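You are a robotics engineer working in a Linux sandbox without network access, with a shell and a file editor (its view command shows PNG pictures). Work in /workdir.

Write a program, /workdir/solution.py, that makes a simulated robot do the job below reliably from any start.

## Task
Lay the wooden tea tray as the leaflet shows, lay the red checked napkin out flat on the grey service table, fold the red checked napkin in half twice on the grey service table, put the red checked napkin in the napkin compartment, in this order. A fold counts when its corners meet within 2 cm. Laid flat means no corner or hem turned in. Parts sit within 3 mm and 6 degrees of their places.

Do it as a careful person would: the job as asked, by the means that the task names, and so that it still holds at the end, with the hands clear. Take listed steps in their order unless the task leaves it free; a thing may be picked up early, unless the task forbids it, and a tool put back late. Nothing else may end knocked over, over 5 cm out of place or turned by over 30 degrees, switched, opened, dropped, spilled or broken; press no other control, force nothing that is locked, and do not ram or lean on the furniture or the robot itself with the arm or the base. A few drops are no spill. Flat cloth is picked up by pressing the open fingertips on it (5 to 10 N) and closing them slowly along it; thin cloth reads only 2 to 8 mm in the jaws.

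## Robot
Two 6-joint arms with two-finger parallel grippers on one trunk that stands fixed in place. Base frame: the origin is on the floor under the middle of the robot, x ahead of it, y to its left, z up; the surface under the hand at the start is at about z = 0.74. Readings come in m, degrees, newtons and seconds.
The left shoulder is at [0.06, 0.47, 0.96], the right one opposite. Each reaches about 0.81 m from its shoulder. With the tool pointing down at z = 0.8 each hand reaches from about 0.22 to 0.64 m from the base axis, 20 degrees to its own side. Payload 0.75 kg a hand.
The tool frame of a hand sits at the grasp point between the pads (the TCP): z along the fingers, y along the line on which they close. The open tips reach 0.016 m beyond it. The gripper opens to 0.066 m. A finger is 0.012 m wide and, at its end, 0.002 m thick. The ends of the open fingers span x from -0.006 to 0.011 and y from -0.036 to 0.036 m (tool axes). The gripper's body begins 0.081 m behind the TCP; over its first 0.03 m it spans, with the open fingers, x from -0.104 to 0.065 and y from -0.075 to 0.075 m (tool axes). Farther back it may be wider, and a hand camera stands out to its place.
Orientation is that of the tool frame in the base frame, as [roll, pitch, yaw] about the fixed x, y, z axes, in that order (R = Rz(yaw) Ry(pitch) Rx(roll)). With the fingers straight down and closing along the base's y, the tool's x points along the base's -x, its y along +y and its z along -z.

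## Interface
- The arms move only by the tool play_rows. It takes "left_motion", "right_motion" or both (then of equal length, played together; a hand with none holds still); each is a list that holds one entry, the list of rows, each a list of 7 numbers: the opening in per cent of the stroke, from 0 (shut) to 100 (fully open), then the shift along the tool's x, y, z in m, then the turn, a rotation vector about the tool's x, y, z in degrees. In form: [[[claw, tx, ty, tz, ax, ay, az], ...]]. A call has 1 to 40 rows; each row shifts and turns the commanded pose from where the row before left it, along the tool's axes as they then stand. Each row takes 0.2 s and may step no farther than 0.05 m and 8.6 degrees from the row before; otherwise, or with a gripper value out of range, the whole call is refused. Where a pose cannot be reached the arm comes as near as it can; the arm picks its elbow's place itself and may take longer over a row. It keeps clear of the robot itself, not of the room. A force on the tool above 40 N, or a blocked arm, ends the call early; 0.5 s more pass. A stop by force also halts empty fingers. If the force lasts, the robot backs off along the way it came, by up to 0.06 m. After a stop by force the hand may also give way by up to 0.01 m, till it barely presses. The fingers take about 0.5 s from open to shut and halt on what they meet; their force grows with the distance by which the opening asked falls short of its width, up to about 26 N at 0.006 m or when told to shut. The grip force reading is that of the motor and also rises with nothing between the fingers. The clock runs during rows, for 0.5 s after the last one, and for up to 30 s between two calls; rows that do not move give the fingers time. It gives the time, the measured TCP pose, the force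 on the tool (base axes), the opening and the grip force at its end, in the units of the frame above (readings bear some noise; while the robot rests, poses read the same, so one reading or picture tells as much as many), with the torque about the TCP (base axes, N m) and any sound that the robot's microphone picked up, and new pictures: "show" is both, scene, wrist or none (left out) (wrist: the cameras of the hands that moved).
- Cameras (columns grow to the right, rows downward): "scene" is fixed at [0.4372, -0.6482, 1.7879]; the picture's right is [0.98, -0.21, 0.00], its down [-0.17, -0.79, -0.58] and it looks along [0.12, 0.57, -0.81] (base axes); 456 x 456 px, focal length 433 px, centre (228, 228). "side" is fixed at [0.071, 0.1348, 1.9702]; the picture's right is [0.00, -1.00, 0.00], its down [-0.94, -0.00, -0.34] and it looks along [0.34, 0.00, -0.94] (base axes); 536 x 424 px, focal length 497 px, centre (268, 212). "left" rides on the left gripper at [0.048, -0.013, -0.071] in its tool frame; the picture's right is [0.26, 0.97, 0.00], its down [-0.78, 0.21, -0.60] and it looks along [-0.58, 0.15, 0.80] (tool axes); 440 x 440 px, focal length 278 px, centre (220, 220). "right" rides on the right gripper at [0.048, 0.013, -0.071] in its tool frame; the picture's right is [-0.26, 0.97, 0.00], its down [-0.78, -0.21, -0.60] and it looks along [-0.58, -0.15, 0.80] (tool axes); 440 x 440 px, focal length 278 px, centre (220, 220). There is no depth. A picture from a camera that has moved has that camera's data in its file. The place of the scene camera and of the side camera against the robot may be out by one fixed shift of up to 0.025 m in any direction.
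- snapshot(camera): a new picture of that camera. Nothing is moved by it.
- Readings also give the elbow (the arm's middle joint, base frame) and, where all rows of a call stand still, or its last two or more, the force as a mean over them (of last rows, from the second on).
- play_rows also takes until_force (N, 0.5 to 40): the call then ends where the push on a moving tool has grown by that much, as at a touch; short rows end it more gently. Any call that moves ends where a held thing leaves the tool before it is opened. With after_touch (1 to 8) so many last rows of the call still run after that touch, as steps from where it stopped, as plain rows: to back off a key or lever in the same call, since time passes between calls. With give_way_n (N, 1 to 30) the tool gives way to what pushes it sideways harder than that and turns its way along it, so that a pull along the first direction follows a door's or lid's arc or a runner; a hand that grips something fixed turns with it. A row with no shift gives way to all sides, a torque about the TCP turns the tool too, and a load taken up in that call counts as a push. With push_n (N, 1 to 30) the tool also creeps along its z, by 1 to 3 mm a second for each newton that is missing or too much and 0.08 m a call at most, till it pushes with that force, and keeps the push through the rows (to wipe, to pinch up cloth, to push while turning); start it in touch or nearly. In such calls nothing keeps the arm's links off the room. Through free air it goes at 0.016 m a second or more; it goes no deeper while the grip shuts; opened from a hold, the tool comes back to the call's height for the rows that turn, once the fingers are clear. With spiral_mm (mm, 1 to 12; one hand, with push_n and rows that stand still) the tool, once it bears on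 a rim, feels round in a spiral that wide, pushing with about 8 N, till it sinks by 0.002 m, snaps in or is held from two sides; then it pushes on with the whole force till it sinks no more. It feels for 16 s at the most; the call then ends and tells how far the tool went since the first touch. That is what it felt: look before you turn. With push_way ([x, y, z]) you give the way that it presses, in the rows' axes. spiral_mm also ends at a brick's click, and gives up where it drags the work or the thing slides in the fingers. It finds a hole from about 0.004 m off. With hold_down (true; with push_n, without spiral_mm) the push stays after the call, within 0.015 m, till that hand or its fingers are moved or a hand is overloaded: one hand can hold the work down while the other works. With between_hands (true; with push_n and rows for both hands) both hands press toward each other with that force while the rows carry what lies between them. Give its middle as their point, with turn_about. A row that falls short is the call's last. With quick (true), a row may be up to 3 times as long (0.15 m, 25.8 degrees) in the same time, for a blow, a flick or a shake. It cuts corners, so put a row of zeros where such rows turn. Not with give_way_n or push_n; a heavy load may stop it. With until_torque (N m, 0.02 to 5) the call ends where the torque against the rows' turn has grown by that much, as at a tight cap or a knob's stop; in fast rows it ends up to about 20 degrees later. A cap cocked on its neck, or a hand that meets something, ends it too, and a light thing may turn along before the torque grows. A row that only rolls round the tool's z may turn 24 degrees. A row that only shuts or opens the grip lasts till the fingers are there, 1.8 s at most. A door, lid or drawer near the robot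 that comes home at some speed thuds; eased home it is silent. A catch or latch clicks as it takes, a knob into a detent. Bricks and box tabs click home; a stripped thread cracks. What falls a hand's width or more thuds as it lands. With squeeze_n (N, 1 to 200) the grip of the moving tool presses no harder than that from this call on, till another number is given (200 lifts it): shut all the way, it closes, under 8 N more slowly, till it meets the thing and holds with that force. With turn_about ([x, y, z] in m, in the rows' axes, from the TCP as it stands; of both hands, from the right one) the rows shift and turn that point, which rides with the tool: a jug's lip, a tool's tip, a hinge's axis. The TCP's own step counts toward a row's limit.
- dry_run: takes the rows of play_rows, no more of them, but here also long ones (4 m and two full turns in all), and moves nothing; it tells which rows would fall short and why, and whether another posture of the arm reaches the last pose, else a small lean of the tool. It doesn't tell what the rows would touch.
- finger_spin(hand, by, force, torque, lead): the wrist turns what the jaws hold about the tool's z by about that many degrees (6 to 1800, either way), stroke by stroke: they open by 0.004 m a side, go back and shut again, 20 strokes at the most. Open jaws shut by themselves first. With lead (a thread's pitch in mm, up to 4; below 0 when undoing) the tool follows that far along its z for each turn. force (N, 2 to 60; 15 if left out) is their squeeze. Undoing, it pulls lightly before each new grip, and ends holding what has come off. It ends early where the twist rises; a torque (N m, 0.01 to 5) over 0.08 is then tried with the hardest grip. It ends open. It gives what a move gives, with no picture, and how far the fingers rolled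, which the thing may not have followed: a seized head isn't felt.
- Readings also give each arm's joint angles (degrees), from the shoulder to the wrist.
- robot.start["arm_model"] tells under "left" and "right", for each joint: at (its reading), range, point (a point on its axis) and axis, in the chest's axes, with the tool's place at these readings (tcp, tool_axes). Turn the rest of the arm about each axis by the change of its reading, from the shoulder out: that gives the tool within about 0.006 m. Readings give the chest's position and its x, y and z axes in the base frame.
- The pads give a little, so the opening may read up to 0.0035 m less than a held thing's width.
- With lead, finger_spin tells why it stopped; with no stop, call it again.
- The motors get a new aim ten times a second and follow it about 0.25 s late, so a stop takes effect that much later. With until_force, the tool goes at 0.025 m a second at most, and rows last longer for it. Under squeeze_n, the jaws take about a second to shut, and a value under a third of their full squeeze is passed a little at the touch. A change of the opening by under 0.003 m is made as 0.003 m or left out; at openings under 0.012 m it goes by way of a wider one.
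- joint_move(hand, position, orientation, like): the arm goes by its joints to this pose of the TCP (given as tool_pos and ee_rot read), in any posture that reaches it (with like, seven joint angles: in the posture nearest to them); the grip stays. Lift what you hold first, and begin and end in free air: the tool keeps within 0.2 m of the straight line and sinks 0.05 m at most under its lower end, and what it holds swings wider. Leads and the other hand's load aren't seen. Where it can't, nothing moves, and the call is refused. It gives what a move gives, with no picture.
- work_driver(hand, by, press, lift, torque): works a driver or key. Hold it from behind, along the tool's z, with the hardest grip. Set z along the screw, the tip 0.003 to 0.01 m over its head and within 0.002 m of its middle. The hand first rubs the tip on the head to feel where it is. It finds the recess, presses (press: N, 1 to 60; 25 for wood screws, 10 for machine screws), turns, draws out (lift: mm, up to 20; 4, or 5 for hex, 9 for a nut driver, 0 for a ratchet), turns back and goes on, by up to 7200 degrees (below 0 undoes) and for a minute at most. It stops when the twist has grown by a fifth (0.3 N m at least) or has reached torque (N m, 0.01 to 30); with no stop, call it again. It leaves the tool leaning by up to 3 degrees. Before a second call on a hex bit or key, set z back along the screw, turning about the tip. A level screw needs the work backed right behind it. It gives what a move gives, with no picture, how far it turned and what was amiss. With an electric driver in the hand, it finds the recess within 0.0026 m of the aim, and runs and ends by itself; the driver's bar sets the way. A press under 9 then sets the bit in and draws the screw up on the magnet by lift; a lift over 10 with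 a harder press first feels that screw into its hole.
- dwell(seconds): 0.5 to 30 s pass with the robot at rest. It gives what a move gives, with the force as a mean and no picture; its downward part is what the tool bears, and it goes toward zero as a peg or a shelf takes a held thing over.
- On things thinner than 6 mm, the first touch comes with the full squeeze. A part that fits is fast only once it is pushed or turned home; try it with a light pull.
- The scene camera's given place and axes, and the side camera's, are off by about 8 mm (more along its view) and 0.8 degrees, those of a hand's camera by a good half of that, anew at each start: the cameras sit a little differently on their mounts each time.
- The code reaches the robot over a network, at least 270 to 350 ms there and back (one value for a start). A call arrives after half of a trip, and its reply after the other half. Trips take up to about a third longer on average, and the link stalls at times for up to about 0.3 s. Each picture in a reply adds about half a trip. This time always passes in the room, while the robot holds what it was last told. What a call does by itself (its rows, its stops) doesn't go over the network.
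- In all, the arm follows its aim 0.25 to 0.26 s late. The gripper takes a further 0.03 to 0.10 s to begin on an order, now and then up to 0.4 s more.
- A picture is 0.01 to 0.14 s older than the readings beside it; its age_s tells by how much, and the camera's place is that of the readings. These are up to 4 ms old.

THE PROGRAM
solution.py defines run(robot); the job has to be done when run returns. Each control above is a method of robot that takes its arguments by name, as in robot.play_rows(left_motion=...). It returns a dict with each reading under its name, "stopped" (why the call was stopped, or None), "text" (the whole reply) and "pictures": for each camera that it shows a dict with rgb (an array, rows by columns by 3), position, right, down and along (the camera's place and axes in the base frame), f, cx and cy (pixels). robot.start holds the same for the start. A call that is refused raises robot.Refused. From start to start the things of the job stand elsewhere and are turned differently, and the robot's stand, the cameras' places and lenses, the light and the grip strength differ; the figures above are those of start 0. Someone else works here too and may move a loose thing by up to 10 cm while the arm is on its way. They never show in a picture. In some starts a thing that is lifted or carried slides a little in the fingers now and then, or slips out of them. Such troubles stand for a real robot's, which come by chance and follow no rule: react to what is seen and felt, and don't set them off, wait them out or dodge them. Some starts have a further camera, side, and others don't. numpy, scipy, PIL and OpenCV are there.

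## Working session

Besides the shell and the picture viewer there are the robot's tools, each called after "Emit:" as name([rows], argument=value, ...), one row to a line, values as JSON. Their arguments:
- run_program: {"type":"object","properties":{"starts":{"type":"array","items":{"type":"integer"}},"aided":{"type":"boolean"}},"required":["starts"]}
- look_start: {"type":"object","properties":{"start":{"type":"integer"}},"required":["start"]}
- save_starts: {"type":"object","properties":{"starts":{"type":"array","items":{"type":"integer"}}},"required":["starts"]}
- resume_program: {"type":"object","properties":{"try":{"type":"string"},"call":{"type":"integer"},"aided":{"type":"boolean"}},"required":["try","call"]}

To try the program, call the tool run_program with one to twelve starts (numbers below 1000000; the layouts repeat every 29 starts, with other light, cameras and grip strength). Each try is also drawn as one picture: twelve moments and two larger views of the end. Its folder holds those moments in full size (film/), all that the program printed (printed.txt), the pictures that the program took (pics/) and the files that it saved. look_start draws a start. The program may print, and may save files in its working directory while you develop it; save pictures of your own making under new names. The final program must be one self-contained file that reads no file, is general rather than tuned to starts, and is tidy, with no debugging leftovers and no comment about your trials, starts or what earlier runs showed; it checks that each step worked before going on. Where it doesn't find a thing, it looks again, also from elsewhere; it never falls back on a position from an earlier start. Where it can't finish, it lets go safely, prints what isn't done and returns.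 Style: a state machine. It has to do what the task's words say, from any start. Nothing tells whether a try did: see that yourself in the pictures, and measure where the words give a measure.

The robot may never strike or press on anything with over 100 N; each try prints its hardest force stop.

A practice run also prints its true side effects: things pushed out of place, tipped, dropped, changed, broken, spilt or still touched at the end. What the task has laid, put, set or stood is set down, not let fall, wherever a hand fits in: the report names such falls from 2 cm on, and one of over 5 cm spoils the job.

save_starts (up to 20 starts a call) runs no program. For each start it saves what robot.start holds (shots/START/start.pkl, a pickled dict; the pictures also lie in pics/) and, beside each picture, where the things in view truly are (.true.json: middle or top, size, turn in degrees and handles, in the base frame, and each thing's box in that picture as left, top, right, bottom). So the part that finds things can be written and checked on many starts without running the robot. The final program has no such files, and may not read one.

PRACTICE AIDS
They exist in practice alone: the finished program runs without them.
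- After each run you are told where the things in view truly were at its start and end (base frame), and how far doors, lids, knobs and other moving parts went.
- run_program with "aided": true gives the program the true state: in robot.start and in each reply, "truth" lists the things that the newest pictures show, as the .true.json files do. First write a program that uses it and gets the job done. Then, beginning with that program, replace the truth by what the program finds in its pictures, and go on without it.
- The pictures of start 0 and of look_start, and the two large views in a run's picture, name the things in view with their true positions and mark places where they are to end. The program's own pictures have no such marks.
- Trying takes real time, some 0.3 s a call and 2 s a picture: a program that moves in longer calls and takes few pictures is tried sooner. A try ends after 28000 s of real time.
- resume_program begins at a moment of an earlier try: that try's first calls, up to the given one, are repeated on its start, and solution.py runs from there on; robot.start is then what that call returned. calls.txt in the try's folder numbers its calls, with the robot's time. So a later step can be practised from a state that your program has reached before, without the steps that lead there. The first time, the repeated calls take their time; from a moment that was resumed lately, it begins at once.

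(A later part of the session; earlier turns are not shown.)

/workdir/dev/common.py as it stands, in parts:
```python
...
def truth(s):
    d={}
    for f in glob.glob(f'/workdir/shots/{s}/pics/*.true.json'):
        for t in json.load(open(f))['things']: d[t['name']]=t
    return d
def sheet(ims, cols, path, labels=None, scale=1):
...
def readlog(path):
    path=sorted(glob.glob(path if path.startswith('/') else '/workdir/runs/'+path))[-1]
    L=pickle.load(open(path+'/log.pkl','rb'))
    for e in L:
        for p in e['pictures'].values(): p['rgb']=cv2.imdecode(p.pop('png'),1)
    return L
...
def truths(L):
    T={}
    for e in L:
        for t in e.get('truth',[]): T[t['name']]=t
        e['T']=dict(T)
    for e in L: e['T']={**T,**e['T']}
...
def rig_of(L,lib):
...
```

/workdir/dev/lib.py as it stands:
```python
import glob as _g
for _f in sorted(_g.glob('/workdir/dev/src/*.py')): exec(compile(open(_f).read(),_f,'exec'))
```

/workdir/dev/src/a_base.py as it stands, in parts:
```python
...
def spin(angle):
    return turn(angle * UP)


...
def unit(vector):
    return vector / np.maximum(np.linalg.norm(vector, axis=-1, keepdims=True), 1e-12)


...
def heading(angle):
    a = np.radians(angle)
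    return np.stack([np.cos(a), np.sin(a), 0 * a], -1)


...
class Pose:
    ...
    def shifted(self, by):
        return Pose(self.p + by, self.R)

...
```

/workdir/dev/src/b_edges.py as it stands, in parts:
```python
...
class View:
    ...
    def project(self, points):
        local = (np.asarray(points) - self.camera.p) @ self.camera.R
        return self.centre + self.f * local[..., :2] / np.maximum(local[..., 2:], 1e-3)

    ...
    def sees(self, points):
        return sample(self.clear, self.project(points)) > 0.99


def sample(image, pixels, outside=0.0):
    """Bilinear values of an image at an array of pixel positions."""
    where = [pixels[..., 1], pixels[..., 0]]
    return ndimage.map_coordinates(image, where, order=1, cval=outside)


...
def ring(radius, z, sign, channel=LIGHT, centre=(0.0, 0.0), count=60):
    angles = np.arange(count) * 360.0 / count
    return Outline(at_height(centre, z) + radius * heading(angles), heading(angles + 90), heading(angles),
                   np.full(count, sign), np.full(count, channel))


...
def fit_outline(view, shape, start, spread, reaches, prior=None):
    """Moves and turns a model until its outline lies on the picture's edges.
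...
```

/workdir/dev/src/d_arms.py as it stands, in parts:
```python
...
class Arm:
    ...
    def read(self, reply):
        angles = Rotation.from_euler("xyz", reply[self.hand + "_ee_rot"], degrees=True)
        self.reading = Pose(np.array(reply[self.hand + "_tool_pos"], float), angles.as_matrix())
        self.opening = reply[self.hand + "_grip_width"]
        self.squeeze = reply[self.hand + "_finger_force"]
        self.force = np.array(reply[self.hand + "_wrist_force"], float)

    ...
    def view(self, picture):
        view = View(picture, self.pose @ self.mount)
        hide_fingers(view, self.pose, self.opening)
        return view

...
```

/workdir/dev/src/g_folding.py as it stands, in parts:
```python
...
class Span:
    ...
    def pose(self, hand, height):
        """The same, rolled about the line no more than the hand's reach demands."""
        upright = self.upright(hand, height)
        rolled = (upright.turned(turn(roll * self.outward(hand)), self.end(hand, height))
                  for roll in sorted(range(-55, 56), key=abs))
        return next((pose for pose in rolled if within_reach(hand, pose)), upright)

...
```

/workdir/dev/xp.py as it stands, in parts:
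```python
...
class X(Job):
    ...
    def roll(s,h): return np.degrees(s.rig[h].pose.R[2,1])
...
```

View /workdir/view/a.png

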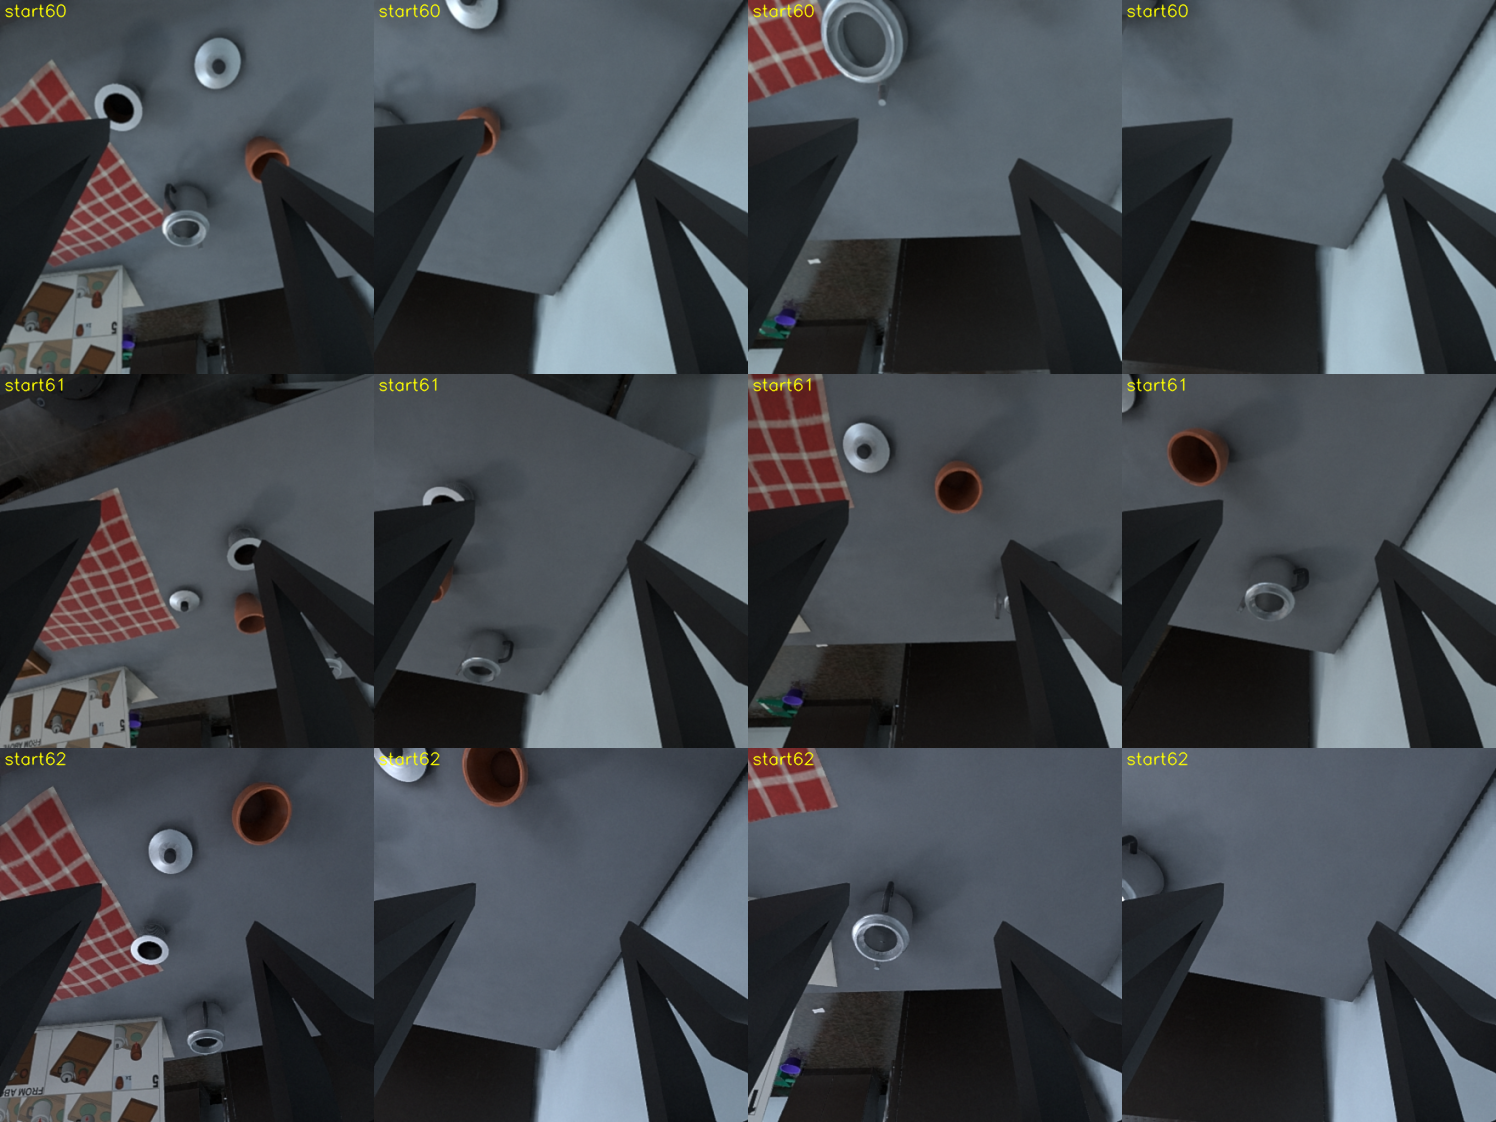

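```bash
cd /workdir/dev; cat > /tmp/v2.py <<'E'
import sys; sys.path.insert(0,'/workdir/dev')
from common import *
ims=[];lab=[]
tags=sys.argv[1].split(',')
for s in sys.argv[2:]:
    L=readlog('016_start'+s)
    for t in tags:
        h='left' if t.startswith('left') else 'right'
        es=[e for e in L if e['tag']==t and h in e['pictures']]
        ims.append(es[-1]['pictures'][h]['rgb'][:330,40:400] if es else np.zeros((9,9,3),np.uint8)); lab.append(s+t)
sheet(ims,len(tags),'/workdir/view/a.png',lab,.85)
E
python3 /tmp/v2.py "left teapot far,left teapot near,right teapot far,right teapot set,check teapot" 60 62 70 84
```

```text
(no output)
```

View /workdir/view/a.png

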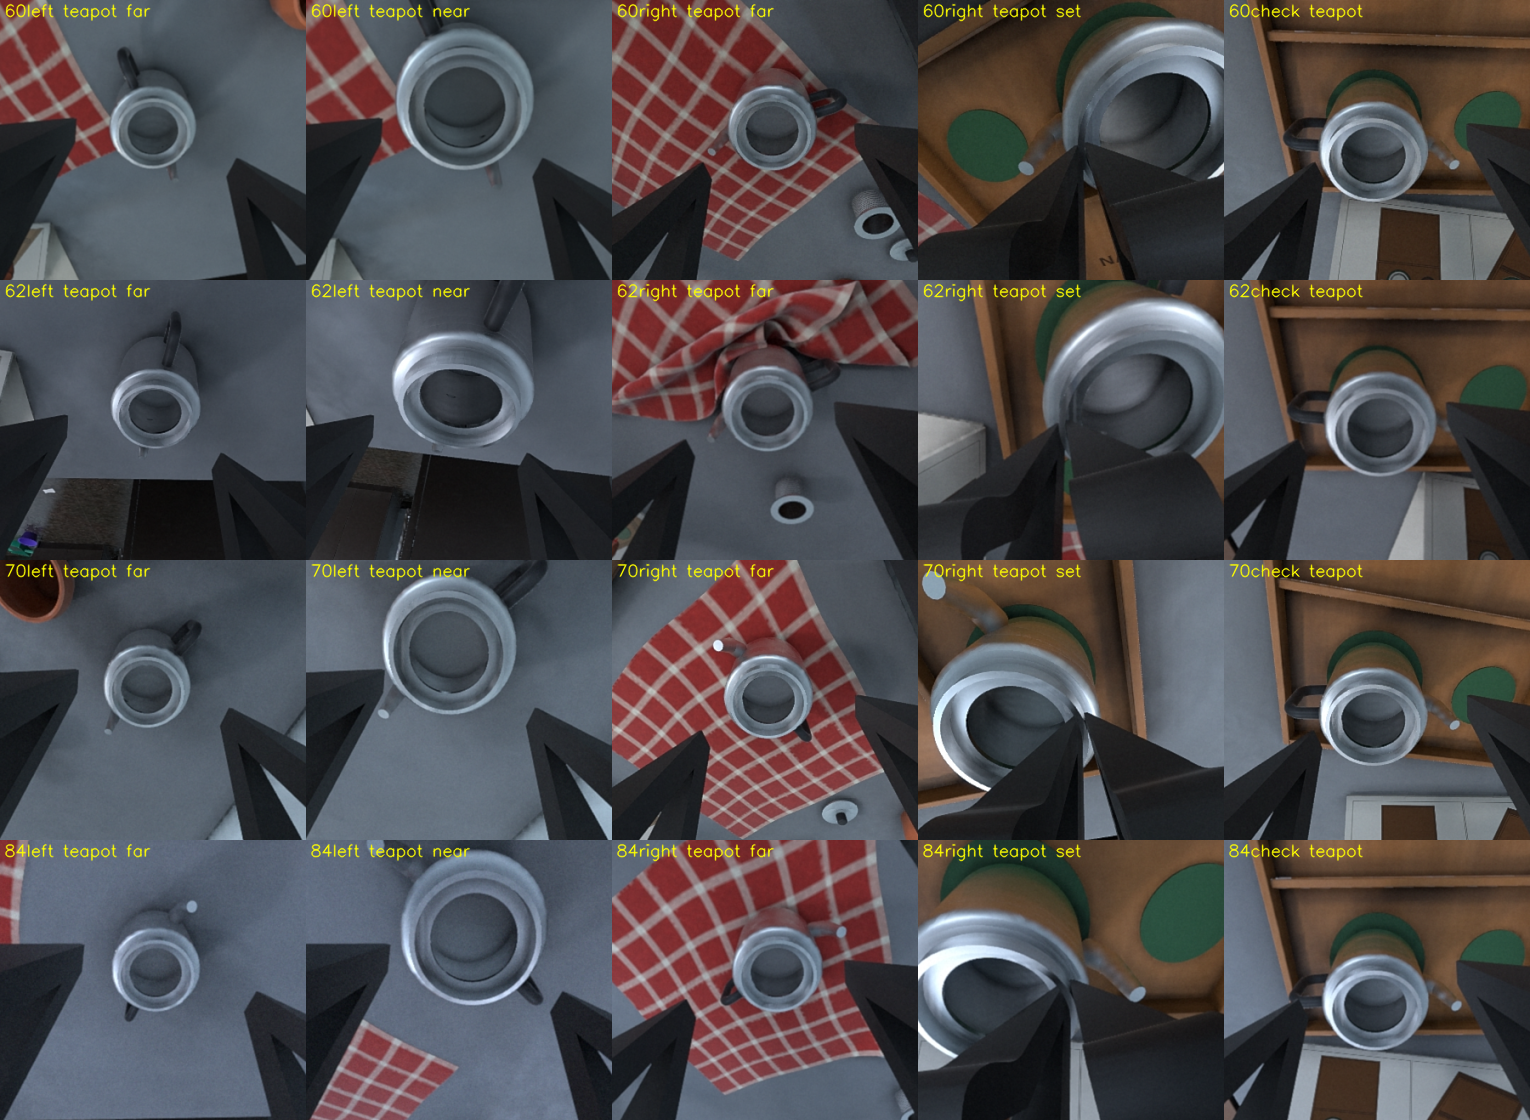

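```bash
cd /workdir/dev; cat > partdata.py <<'E'
"""collects calibrated views of the parts with their true poses"""
from common import *
from lib import *
NAMES={'teapot':'small steel teapot','infuser':'tea infuser','lid':'teapot lid','cup':'clay cup'}
def tpose(t,name):
    p=np.array([*t['centre'][:2],t['foot_top_z'][0]])
    if name=='teapot': p=p-.0027*heading(t['yaw'])
    return Pose(p,spin(t['yaw']))
def entries(run):
    L=readlog(run); truths(L); rig=rig_of(L,globals())
    for e in L:
        for h in HANDS:
            if h in e['pictures']:
                rig[h].read(e); yield e,h,rig[h],rig
STARTS=[60,61,62,63,69,70,72,76,78,82,84,85]
E
cat > /tmp/v3.py <<'E'
import sys; sys.path.insert(0,'/workdir/dev')
from partdata import *
rs=np.arange(.002,.05,.0004); zs=np.arange(-.004,.092,.001); an=np.arange(0,360,6.)
acc={n:np.zeros((2,len(zs),len(rs))) for n in NAMES}; cnt={n:0 for n in NAMES}
for s in STARTS:
    for e,h,arm,rig in entries(f'016_start{s}'):
        w=e['tag'].split()
        if len(w)==3 and w[2] in('far','near'):
            n=w[1]; t=e['T'][NAMES[n]]
            if t['tilt']>2: continue
            v=arm.view(e['pictures'][h]); P=tpose(t,n)
            pts=P.p+zs[:,None,None,None]*UP+rs[None,:,None,None]*heading(an)[None,None]
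            px=v.project(pts); c=sample(v.clear,px)>.99
            for k,ch in enumerate((LIGHT,WARM)):
                a=sample(v.channels[ch],px); g=np.tanh((np.roll(a,-1,1)-np.roll(a,1,1))/.08)*c*np.roll(c,1,1)*np.roll(c,-1,1)
                acc[n][k]+=g.sum(2)/np.maximum(c.sum(2),30)
            cnt[n]+=1
ims=[];lab=[]
for k in range(2):
  for n in NAMES:
    A=acc[n][k]/cnt[n]; im=np.clip(128+A[::-1]*127,0,255).astype(np.uint8); ims.append(cv2.resize(im,None,fx=3,fy=4,interpolation=cv2.INTER_NEAREST)); lab.append(n)
    B=np.abs(A); B[:,[0,-1]]=0; pk=(B==ndimage.maximum_filter(B,(9,5)))&(B>.3)
    print(n,k,cnt[n],[(round(rs[j]*1000,1),round(zs[i]*1000),round(A[i,j],2)) for i,j in zip(*np.nonzero(pk))])
sheet(ims,4,'/workdir/view/a.png',lab)
E
time python3 /tmp/v3.py | sed 's/np.float64//g'
```

```text
teapot 0 47 []
infuser 0 38 [((29.6), 45, (-0.35)), ((19.2), 46, (0.42))]
lid 0 38 [((10.0), 15, (0.49)), ((12.0), 19, (0.48))]
cup 0 40 [((24.0), 59, (0.36))]
teapot 1 47 []
infuser 1 38 [((19.2), 46, (-0.35)), ((29.6), 46, (0.32))]
lid 1 38 []
cup 1 40 [((30.4), 55, (-0.32))]
real	0m16.070s
user	0m15.577s
sys	0m0.663s
```

View /workdir/view/a.png

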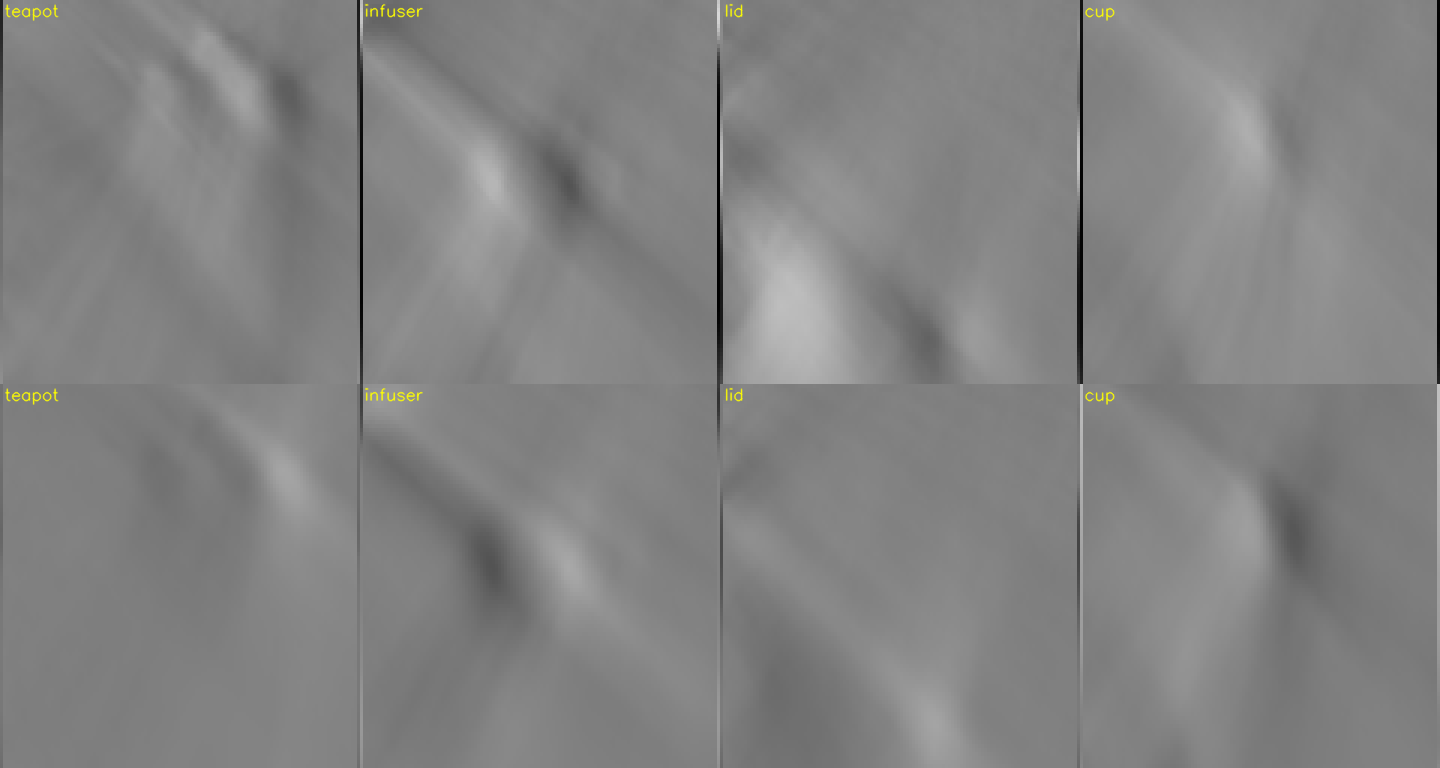

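```bash
cd /workdir/dev; cat > /tmp/v4.py <<'E'
import sys; sys.path.insert(0,'/workdir/dev')
from partdata import *
O={'teapot':ring(.0235,.072,1)+ring(.0305,.08,1)+ring(.033,.08,-1),'infuser':ring(.0195,.048,1)+ring(.029,.048,-1),'lid':ring(.029,.008,-1),'cup':ring(.0245,.062,1)+ring(.029,.060,-1,WARM)}
ims=[];lab=[]
for s in STARTS:
    out=[]
    for e,h,arm,rig in entries(f'016_start{s}'):
        w=e['tag'].split()
        if len(w)==3 and w[2] in('far','near') and w[1]=='infuser':
            n=w[1]; t=e['T'][NAMES[n]]
            v=arm.view(e['pictures'][h]); P=tpose(t,n)
            f=fit_outline(v,lambda _:O[n],P,[.01,.01,.01,0,0,0],(16,12,8,4,2,2))
            out.append('%s%s %s %.2f'%(h[0],w[2][0],np.round((f.pose.p-P.p)*1000,1),f.support))
    print(s,*out)
print(t)
E
time python3 /tmp/v4.py; grep -h tray ../runs/016_*/out.txt | head -40
```

```text
60 lf [-3.   4.7 -4.9] 0.74 ln [-2.8  4.2 -4. ] 0.79 rf [-4.4 -0.6  0.1] 1.00 rn [-4.5 -1.  -0.3] 0.97
61
62 lf [ 1.3 -2.6  5.6] 1.00 ln [ 1.6 -2.8  4.3] 0.98 rf [-3.3 -1.2 -0.9] 0.78 rn [-4.1 -2.5  2. ] 0.73
63 lf [-0.7 -0.4 -1.5] 1.00 ln [-0.8 -0.4 -0.2] 1.00 rf [ 1.9  0.2 -0.9] 0.98 rn [ 1.8  0.  -0.5] 0.95
69 lf [-4.9 -1.5 -3.3] 1.00 ln [-4.7 -1.9 -0.7] 1.00 rf [-0.5 -0.7 -1. ] 0.99 rn [-0.8 -1.3 -1. ] 0.95
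70 lf [-3.3 -3.8  0.5] 0.99 ln [-2.4 -4.1  1.4] 0.98 rf [ 3.1  0.9 -2.1] 0.99 rn [ 2.7  0.8 -1.6] 0.90
72
76 lf [ 2.1 -0.7  3. ] 1.00 ln [ 2.4 -0.6  2.9] 1.00 rf [-1.  -1.5  3.1] 0.90 rn [-1.1 -1.2  2.4] 0.81
78 lf [-0.8  0.7  1.4] 0.99 ln [-0.   0.3  1.3] 0.97 rf [-2.2  0.8 -0.9] 0.95 rn [-2.8  0.1 -1. ] 0.95
82 lf [-3.3 -0.2 -1.6] 0.96 ln [-3.  -0.5 -1.4] 0.92 rf [-3.  -0.9 -1.2] 1.00 rn [-3.  -1.2 -0.9] 0.95
84 lf [-2.   1.9  1.3] 0.82 ln [-2.   2.3  1.2] 0.91 rf [-0.2  2.1  2.7] 0.98 rn [-0.5  2.1  2.8] 0.93
85 lf [-1.7 -0.5  0.2] 0.82 ln [-1.8 -0.3  0.3] 0.82 rf [ 2.9  2.6 -3.1] 0.87 rn [ 2.1  2.1 -1. ] 0.92
{'name': 'tea infuser', 'centre': [0.365, 0.019, 0.79], 'size': [0.058, 0.058, 0.048], 'yaw': -76.0, 'tilt': 0, 'foot_top_z': [0.765, 0.814]}
right tray 1.0 0.9181818181818182 0.9711538461538461
right tray 0.9802631578947368 0.6909090909090909 0.9134615384615384
right tray 0.9934640522875817 0.6954545454545454 0.9134615384615384
right tray 1.0 0.5545454545454546 0.9134615384615384
right tray 1.0 0.6863636363636364 0.9326923076923077
left tray 0.9565217391304348 0.8363636363636363 0.9038461538461539
left tray 1.0 0.8863636363636364 0.8653846153846154
left tray 0.8908045977011494 0.7909090909090909 0.9134615384615384
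left tray 1.0 0.7363636363636363 0.9807692307692307
tray [-2.097  0.255] 0.02942054235276277
right tray 1.0 0.9045454545454545 0.9134615384615384
right tray 1.0 0.7045454545454546 0.9423076923076923
right tray 1.0 0.6863636363636364 0.9326923076923077
right tray 1.0 0.5590909090909091 0.8557692307692307
right tray 1.0 0.6681818181818182 0.9134615384615384
left tray 0.9536082474226805 0.8818181818181818 0.8076923076923077
left tray 0.9949494949494949 0.9 0.9038461538461539
left tray 0.9352941176470588 0.7727272727272727 0.875
tray [-1.382 -1.222] -0.10398632744093626
right tray 1.0 0.8636363636363636 0.9711538461538461
right tray 1.0 0.6909090909090909 0.9423076923076923
right tray 1.0 0.6863636363636364 0.9615384615384616
right tray 1.0 0.5545454545454546 0.8942307692307693
right tray 1.0 0.6636363636363637 0.9423076923076923
left tray 0.9639175257731959 0.8818181818181818 0.8076923076923077
left tray 1.0 0.9227272727272727 0.875
left tray 0.9382716049382716 0.7363636363636363 0.9423076923076923
left tray 1.0 0.759090909090909 0.9807692307692307
tray [-0.128 -3.199] 1.0694662461646498
    fold1b(s,max(.42,s.tray.p[0]-.208+.175),.205 if s.tray.p[0]<.46 else .235)
right tray 1.0 0.8772727272727273 0.9313725490196079
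right tray 0.9622641509433962 0.7227272727272728 0.8137254901960784
right tray 1.0 0.6772727272727272 0.8823529411764706
right tray 1.0 0.6136363636363636 0.9019607843137255
right tray 1.0 0.6454545454545455 0.9313725490196079
left tray 0.9267015706806283 0.8681818181818182 0.8653846153846154
left tray 0.9646464646464646 0.9 0.9326923076923077
left tray 0.9883040935672515 0.7772727272727272 0.9326923076923077
left tray 1.0 0.7181818181818181 0.7596153846153846
tray [ 0.796 -0.23 ] -0.11754640595570634
real	0m5.661s
user	0m5.742s
sys	0m0.120s
```

```bash
cd /workdir/dev; cat > /tmp/v3.py <<'E'
import sys; sys.path.insert(0,'/workdir/dev')
from partdata import *
O={'teapot':ring(.0235,.072,1)+ring(.0305,.08,1)+ring(.033,.08,-1),'infuser':ring(.0195,.048,1)+ring(.029,.048,-1),'lid':ring(.029,.008,-1),'cup':ring(.0245,.062,1)+ring(.029,.060,-1,WARM)}
def coarse(v,o,P,r=.008,zr=.006):
    g=np.stack(np.meshgrid(np.arange(-r,r+1e-6,.001),np.arange(-r,r+1e-6,.001),np.arange(-zr,zr+1e-6,.002)),-1).reshape(-1,1,3)
    pts=P(o.points)+g; a=v.project(pts+.0007*o.across); b=v.project(pts-.0007*o.across); sc=0
    for ch in np.unique(o.channel):
        m=o.channel==ch; sc=sc+(np.tanh((sample(v.channels[ch],a[:,m])-sample(v.channels[ch],b[:,m]))/.1)*o.sign[m]*(sample(v.clear,a[:,m])>.99)).sum(1)
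    return P.shifted(g[np.argmax(sc),0])
rs=np.arange(.002,.05,.0003); zs=np.arange(-.004,.092,.001); an=np.arange(0,360,6.)
acc={n:np.zeros((2,len(zs),len(rs))) for n in NAMES}; cnt={n:[] for n in NAMES}
for s in STARTS:
    for e,h,arm,rig in entries(f'016_start{s}'):
        w=e['tag'].split()
        if len(w)==3 and w[2] in('far','near'):
            n=w[1]; t=e['T'][NAMES[n]]
            if t['tilt']>2: continue
            v=arm.view(e['pictures'][h]); P0=tpose(t,n); P=coarse(v,O[n],Pose(P0.p))
            f=fit_outline(v,lambda _:O[n],P,[.01,.01,.01,0,0,0],(3,2,2)); P=f.pose; cnt[n].append([*(P.p-P0.p)*1000,f.support])
            pts=P.p+zs[:,None,None,None]*UP+rs[None,:,None,None]*heading(an)[None,None]
            px=v.project(pts); c=sample(v.clear,px)>.99
            for k,ch in enumerate((LIGHT,WARM)):
                a=sample(v.channels[ch],px); g=np.tanh((np.roll(a,-1,1)-np.roll(a,1,1))/.06)*c*np.roll(c,1,1)*np.roll(c,-1,1)
                acc[n][k]+=g.sum(2)/np.maximum(c.sum(2),30)
ims=[];lab=[]
for k in range(2):
  for n in NAMES:
    A=acc[n][k]/len(cnt[n]); im=np.clip(128+A[::-1]*127,0,255).astype(np.uint8); ims.append(cv2.resize(im,None,fx=2.3,fy=4,interpolation=cv2.INTER_NEAREST)); lab.append(n)
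    B=np.abs(A); B[:,[0,-1]]=0; pk=(B==ndimage.maximum_filter(B,(9,5)))&(B>.2)
    print(n,k,np.median(cnt[n],0),np.std(cnt[n],0),[(round(rs[j]*1000,1),round(zs[i]*1000),round(A[i,j],2)) for i,j in zip(*np.nonzero(pk))])
sheet(ims,4,'/workdir/view/a.png',lab)
E
time python3 /tmp/v3.py | sed 's/np.float64//g'
```

```text
teapot 0 [-1.0813 -0.1274 -0.2597  0.7222] [2.4122 2.1961 2.4164 0.1092] [((32.6), 52, (0.24)), ((30.2), 66, (-0.24)), ((36.5), 69, (0.59)), ((39.5), 69, (-0.82)), ((23.3), 70, (0.93)), ((26.3), 73, (-0.44)), ((30.5), 80, (0.93)), ((33.2), 80, (-0.58)), ((27.8), 85, (0.32)), ((26.0), 88, (0.32))]
infuser 0 [-1.094  -0.3939 -0.3593  0.9625] [2.2931 1.8798 2.2596 0.0725] [((3.2), 2, (0.21)), ((18.2), 20, (0.3)), ((19.1), 48, (1.0)), ((29.0), 48, (-0.96)), ((6.2), 73, (0.22)), ((4.7), 75, (0.21)), ((2.6), 78, (0.22)), ((5.0), 88, (-0.28))]
lid 0 [-1.3115 -0.1054  2.2055  1.    ] [2.6576 2.7489 2.9796 0.1296] [((15.5), 8, (0.54)), ((29.0), 8, (-0.94)), ((32.3), 8, (0.4)), ((14.3), 12, (0.58)), ((9.8), 20, (0.73)), ((8.0), 26, (0.81)), ((17.0), 41, (0.22))]
cup 0 [-0.9464 -0.2883 -1.5102  0.7417] [2.5009 1.6524 3.684  0.0646] [((33.8), 44, (0.23)), ((24.5), 62, (0.99)), ((28.4), 62, (-0.59))]
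teapot 1 [-1.0813 -0.1274 -0.2597  0.7222] [2.4122 2.1961 2.4164 0.1092] [((39.5), 69, (0.61)), ((23.6), 70, (-0.42)), ((30.5), 80, (-0.37)), ((33.2), 81, (0.27))]
infuser 1 [-1.094  -0.3939 -0.3593  0.9625] [2.2931 1.8798 2.2596 0.0725] [((19.1), 48, (-0.83)), ((29.0), 48, (0.62)), ((8.6), 68, (-0.22)), ((7.4), 70, (-0.22)), ((5.0), 89, (0.22))]
lid 1 [-1.3115 -0.1054  2.2055  1.    ] [2.6576 2.7489 2.9796 0.1296] [((29.0), 8, (0.67)), ((8.3), 25, (-0.33))]
cup 1 [-0.9464 -0.2883 -1.5102  0.7417] [2.5009 1.6524 3.684  0.0646] [((16.7), 9, (0.22)), ((15.5), 32, (0.21)), ((28.4), 33, (-0.25)), ((20.0), 45, (0.25)), ((29.9), 47, (-0.25)), ((24.5), 62, (0.76)), ((28.1), 62, (-0.74))]
real	0m27.625s
user	0m26.978s
sys	0m0.840s
```

View /workdir/view/a.png

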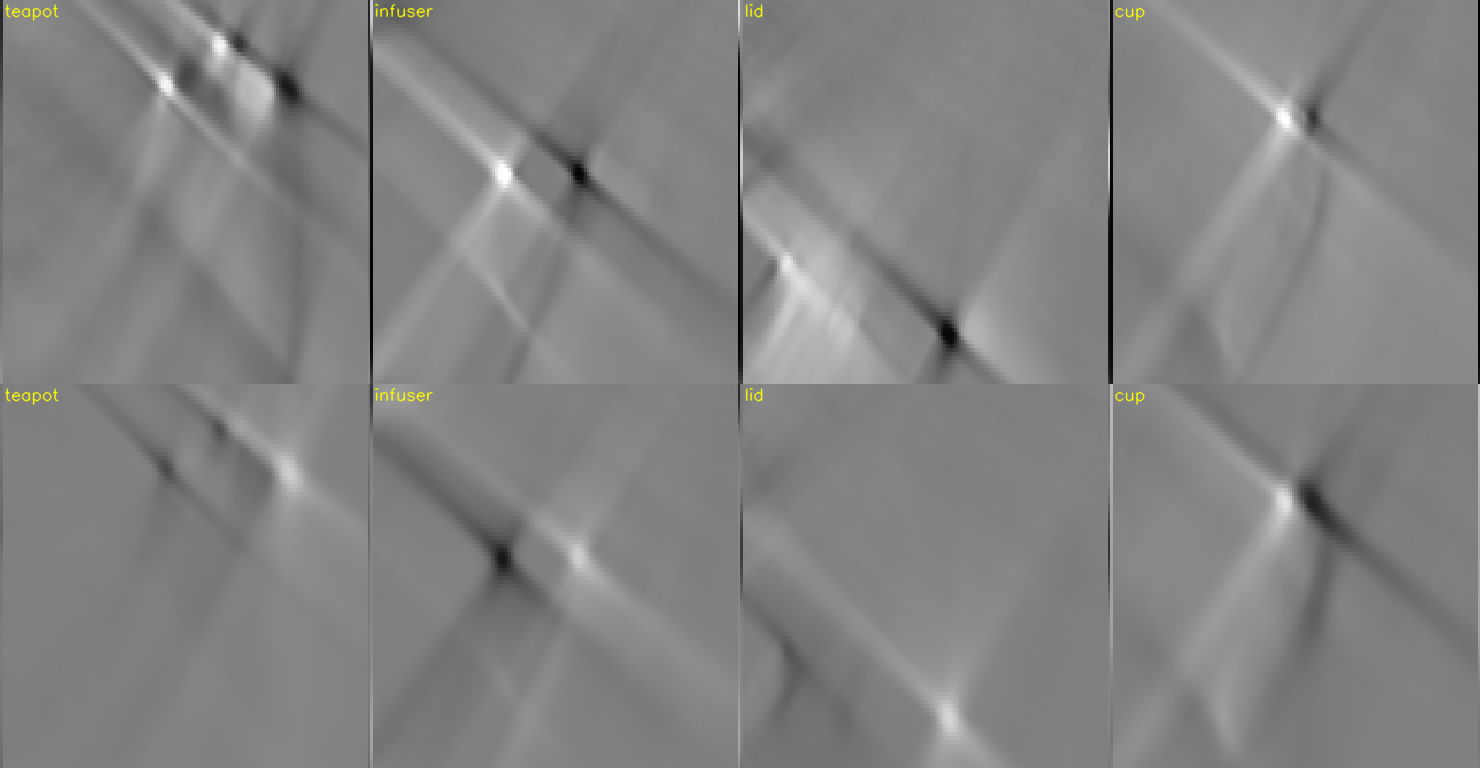

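```bash
cd /workdir/dev; cat > /tmp/v5.py <<'E'
import sys; sys.path.insert(0,'/workdir/dev')
exec(open('/tmp/v3.py').read().split('rs=np')[0])
o=ring(.0233,.070,1)+ring(.0305,.08,1)+ring(.0332,.08,-1)+ring(.0395,.069,-1)
rs=np.arange(-.085,.085,.0005); zs=np.arange(-.004,.095,.0005); acc=[];acc2=[];acc3=[]
def hidden(v,P,pts):
    d=v.camera.p-pts; t=np.linspace(0,1,25)[:,None,None,None]*.1; q=pts+t*unit(d)-P.p
    return ((np.hypot(q[...,0],q[...,1])<.04)&(q[...,2]<.075)&(q[...,2]>0)).any(0)
for s in STARTS:
    for e,h,arm,rig in entries(f'016_start{s}'):
        w=e['tag'].split()
        if (len(w)==3 and w[2] in('far','near') and w[1]=='teapot') or e['tag']=='check teapot':
            t=e['T'][NAMES['teapot']]
            if t['tilt']>2: continue
            v=arm.view(e['pictures'][h]); P0=tpose(t,'teapot'); P=coarse(v,o,Pose(P0.p))
            P=Pose(fit_outline(v,lambda _:o,P,[.01,.01,.01,0,0,0],(3,2,2)).pose.p,P0.R)
            loc=rs[None,:,None]*np.array([1,0,0])+zs[:,None,None]*UP; pts=P(loc)
            ok=v.sees(pts)&~hidden(v,P,pts); a=np.log(sample(v.channels[LIGHT],v.project(pts))+.02); acc.append(np.where(ok,a,np.nan))
            for A,z in((acc2,.055),(acc3,.07)):
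                loc=rs[None,:,None]*np.array([1,0,0])+np.arange(-.03,.03,.0005)[:,None,None]*np.array([0,1,0])+z*UP; pts=P(loc)
                ok=v.sees(pts)&~hidden(v,P,pts); a=np.log(sample(v.channels[LIGHT],v.project(pts))+.02); A.append(np.where(ok,a,np.nan))
ims=[]
for A,q in((acc,75),(acc,25),(acc2,50),(acc3,50)):
    A=np.nan_to_num(np.nanpercentile(A,q,axis=0)); im=cv2.resize(np.clip(170+A[::-1]*110,0,255).astype(np.uint8),None,fx=2,fy=2); im=np.dstack([im]*3)
    for r in np.arange(-.08,.081,.01): cv2.line(im,(int((r+.085)*4000),0),(int((r+.085)*4000),8),(255,0,0))
    for z in np.arange(0,.091,.01): cv2.line(im,(0,int((.095-z)*4000)),(8,int((.095-z)*4000)),(255,0,0));cv2.line(im,(670,int((.095-z)*4000)),(680,int((.095-z)*4000)),(255,0,0))
    ims.append(im)
sheet(ims,2,'/workdir/view/a.png')
E
time python3 /tmp/v5.py 2>&1 | tail -3
```

```text
numpy/lib/_nanfunctions_impl.py:1617: RuntimeWarning: All-NaN slice encountered
  return fnb._ureduce(a,
real	0m18.100s
user	0m17.323s
sys	0m0.972s
```

View /workdir/view/a.png

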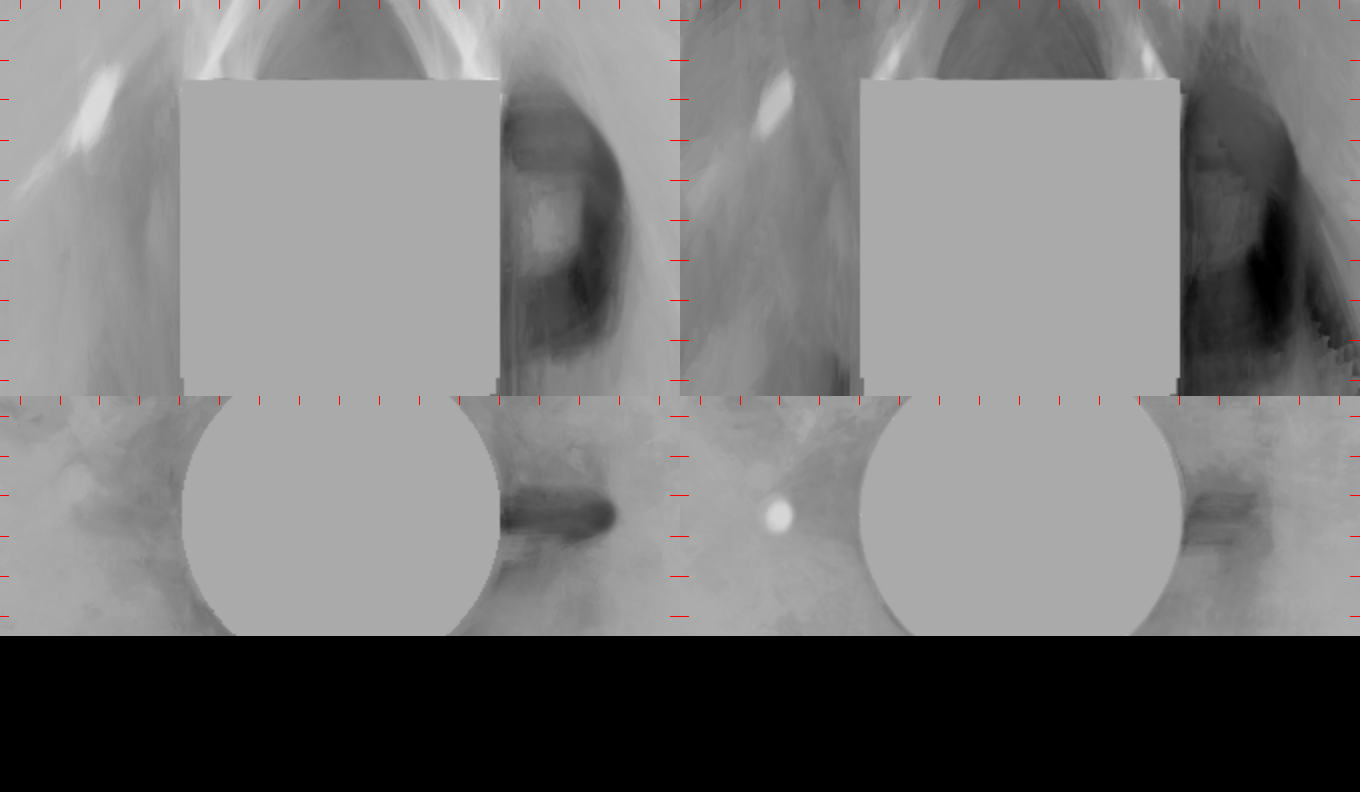

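```bash
cd /workdir/dev; cat > /tmp/v6.py <<'E'
import sys; sys.path.insert(0,'/workdir/dev')
from common import *
for s in range(29):
    T=truth(s); n=T['red checked napkin']; C=np.array(n['own_corners']); tr=T['wooden tea tray']['centre']
    print(s,n['lies_open'],n['top_z'],np.round(C[:,2]*1000-740).astype(int),'c',np.round(C[:,:2].mean(0),2),'tray',tr[:2],*[(k[-4:],T[k]['centre'][:2]) for k in('small steel teapot','tea infuser','teapot lid','clay cup') if k in T])
print(n); print(T['tea tray leaflet']); print(T['napkin compartment']); print(T['grey service table'])
E
python3 /tmp/v6.py | tr -d "'(),"; ls ../runs/019_start69; cat ../runs/019_start69/printed.txt | head
```

```text
0 1.0 0.742 [1 1 1 1] c [0.43 0.05] tray [0.438 -0.255] apot [0.478 0.561] user [0.414 0.401]  lid [0.39 0.273]  cup [0.594 0.274]
1 1.0 0.742 [1 1 1 1] c [0.41 0.01] tray [0.438 -0.305] apot [0.582 0.383] user [0.389 0.274]  lid [0.504 0.215]  cup [0.332 0.457]
2 1.0 0.742 [1 1 1 1] c [0.41 0.01] tray [0.388 -0.305] apot [0.498 0.237] user [0.292 0.216]  lid [0.288 0.348]  cup [0.427 0.385]
3 1.0 0.742 [1 1 1 1] c [0.46 0.03] tray [0.488 -0.305] apot [0.762 0.454] user [0.436 0.349]  lid [0.539 0.218]  cup [0.579 0.334]
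4 1.0 0.742 [1 1 1 1] c [0.37 0.02] tray [0.388 -0.305] apot [0.674 0.226] user [0.432 0.202]  lid [0.312 0.279]  cup [0.292 0.39]
5 1.0 0.779 [ 1 39  1  1] c [0.43 0.05] tray [0.438 -0.255] apot [0.539 0.492] user [0.453 0.294]  lid [0.654 0.266]  cup [0.313 0.293]
6 1.0 0.742 [1 0 1 1] c [0.38 0.06] tray [0.438 -0.255] apot [0.632 0.411] user [0.369 0.424]  lid [0.504 0.427]  cup [0.444 0.268]
7 1.0 0.742 [1 1 1 1] c [0.43 0.04] tray [0.388 -0.305] apot [0.444 0.266] user [0.314 0.29]  lid [0.454 0.404]  cup [0.693 0.258]
8 1.0 0.745 [1 1 4 1] c [0.43 0.08] tray [0.388 -0.305] apot [0.56 0.443] user [0.292 0.388]  lid [0.387 0.442]  cup [0.42 0.318]
9 1.0 0.742 [1 1 1 1] c [0.43 0.07] tray [0.438 -0.255] apot [0.533 0.534] user [0.425 0.307]  lid [0.285 0.337]  cup [0.36 0.516]
10 1.0 0.742 [1 1 1 1] c [ 0.38 -0.  ] tray [0.388 -0.305] apot [0.668 0.233] user [0.474 0.214]  lid [0.388 0.38]  cup [0.506 0.352]
11 1.0 0.742 [1 1 1 1] c [0.42 0.08] tray [0.388 -0.305] apot [0.554 0.366] user [0.407 0.376]  lid [0.228 0.207]  cup [0.293 0.43]
12 1.0 0.742 [1 1 1 1] c [0.39 0.09] tray [0.388 -0.255] apot [0.331 0.482] user [0.491 0.342]  lid [0.369 0.279]  cup [0.28 0.373]
13 1.0 0.742 [1 1 1 1] c [0.44 0.05] tray [0.388 -0.305] apot [0.623 0.293] user [0.477 0.291]  lid [0.391 0.471]  cup [0.252 0.272]
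14 1.0 0.742 [-11   1   1   1] c [0.38 0.09] tray [0.438 -0.255] apot [0.459 0.448] user [0.294 0.391]  lid [0.433 0.311]  cup [0.323 0.486]
15 1.0 0.746 [1 1 6 1] c [0.46 0.07] tray [0.438 -0.255] apot [0.591 0.38] user [0.345 0.328]  lid [0.457 0.404]  cup [0.439 0.546]
16 1.0 0.742 [1 1 1 1] c [0.44 0.08] tray [0.388 -0.305] apot [0.456 0.462] user [0.442 0.28]  lid [0.23 0.309]  cup [0.353 0.308]
17 1.0 0.742 [0 1 1 1] c [0.41 0.11] tray [0.438 -0.255] apot [0.604 0.325] user [0.387 0.353]  lid [0.368 0.518]  cup [0.497 0.596]
18 1.0 0.771 [  1 -25  31   1] c [0.39 0.07] tray [0.438 -0.255] apot [0.497 0.481] user [0.475 0.278]  lid [0.439 0.614]  cup [0.295 0.311]
19 1.0 0.742 [1 1 1 1] c [0.45 0.03] tray [0.438 -0.305] apot [0.494 0.3] user [0.303 0.369]  lid [0.369 0.232]  cup [0.473 0.531]
20 1.0 0.742 [1 1 1 1] c [0.39 0.  ] tray [0.388 -0.305] apot [0.459 0.215] user [0.386 0.431]  lid [0.298 0.382]  cup [0.388 0.331]
21 1.0 0.742 [1 1 1 1] c [0.45 0.13] tray [0.438 -0.255] apot [0.552 0.508] user [0.471 0.34]  lid [0.632 0.29]  cup [0.289 0.48]
22 1.0 0.742 [1 1 1 1] c [0.4  0.08] tray [0.438 -0.255] apot [0.684 0.429] user [0.368 0.281]  lid [0.535 0.402]  cup [0.379 0.424]
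23 1.0 0.742 [1 1 1 1] c [0.36 0.02] tray [0.388 -0.305] apot [0.445 0.402] user [0.394 0.237]  lid [0.241 0.289]  cup [0.257 0.398]
24 1.0 0.755 [15  1  1  1] c [0.43 0.05] tray [0.388 -0.305] apot [0.588 0.442] user [0.51 0.288]  lid [0.339 0.27]  cup [0.45 0.42]
25 1.0 0.742 [1 1 1 1] c [0.46 0.09] tray [0.438 -0.255] apot [0.621 0.435] user [0.486 0.322]  lid [0.316 0.312]  cup [0.493 0.578]
calls.txt
film
film.png
log.pkl
out.txt
pics
printed.txt
solution.py
done | real 615Traceback (most recent call last):
  File "/tmp/v6.py", line 4, in <module>
    T=truth(s); n=T['red checked napkin']; C=np.array(n['own_corners']); tr=T['wooden tea tray']['centre']
                                                                            ~^^^^^^^^^^^^^^^^^^^
KeyError: 'wooden tea tray'
```

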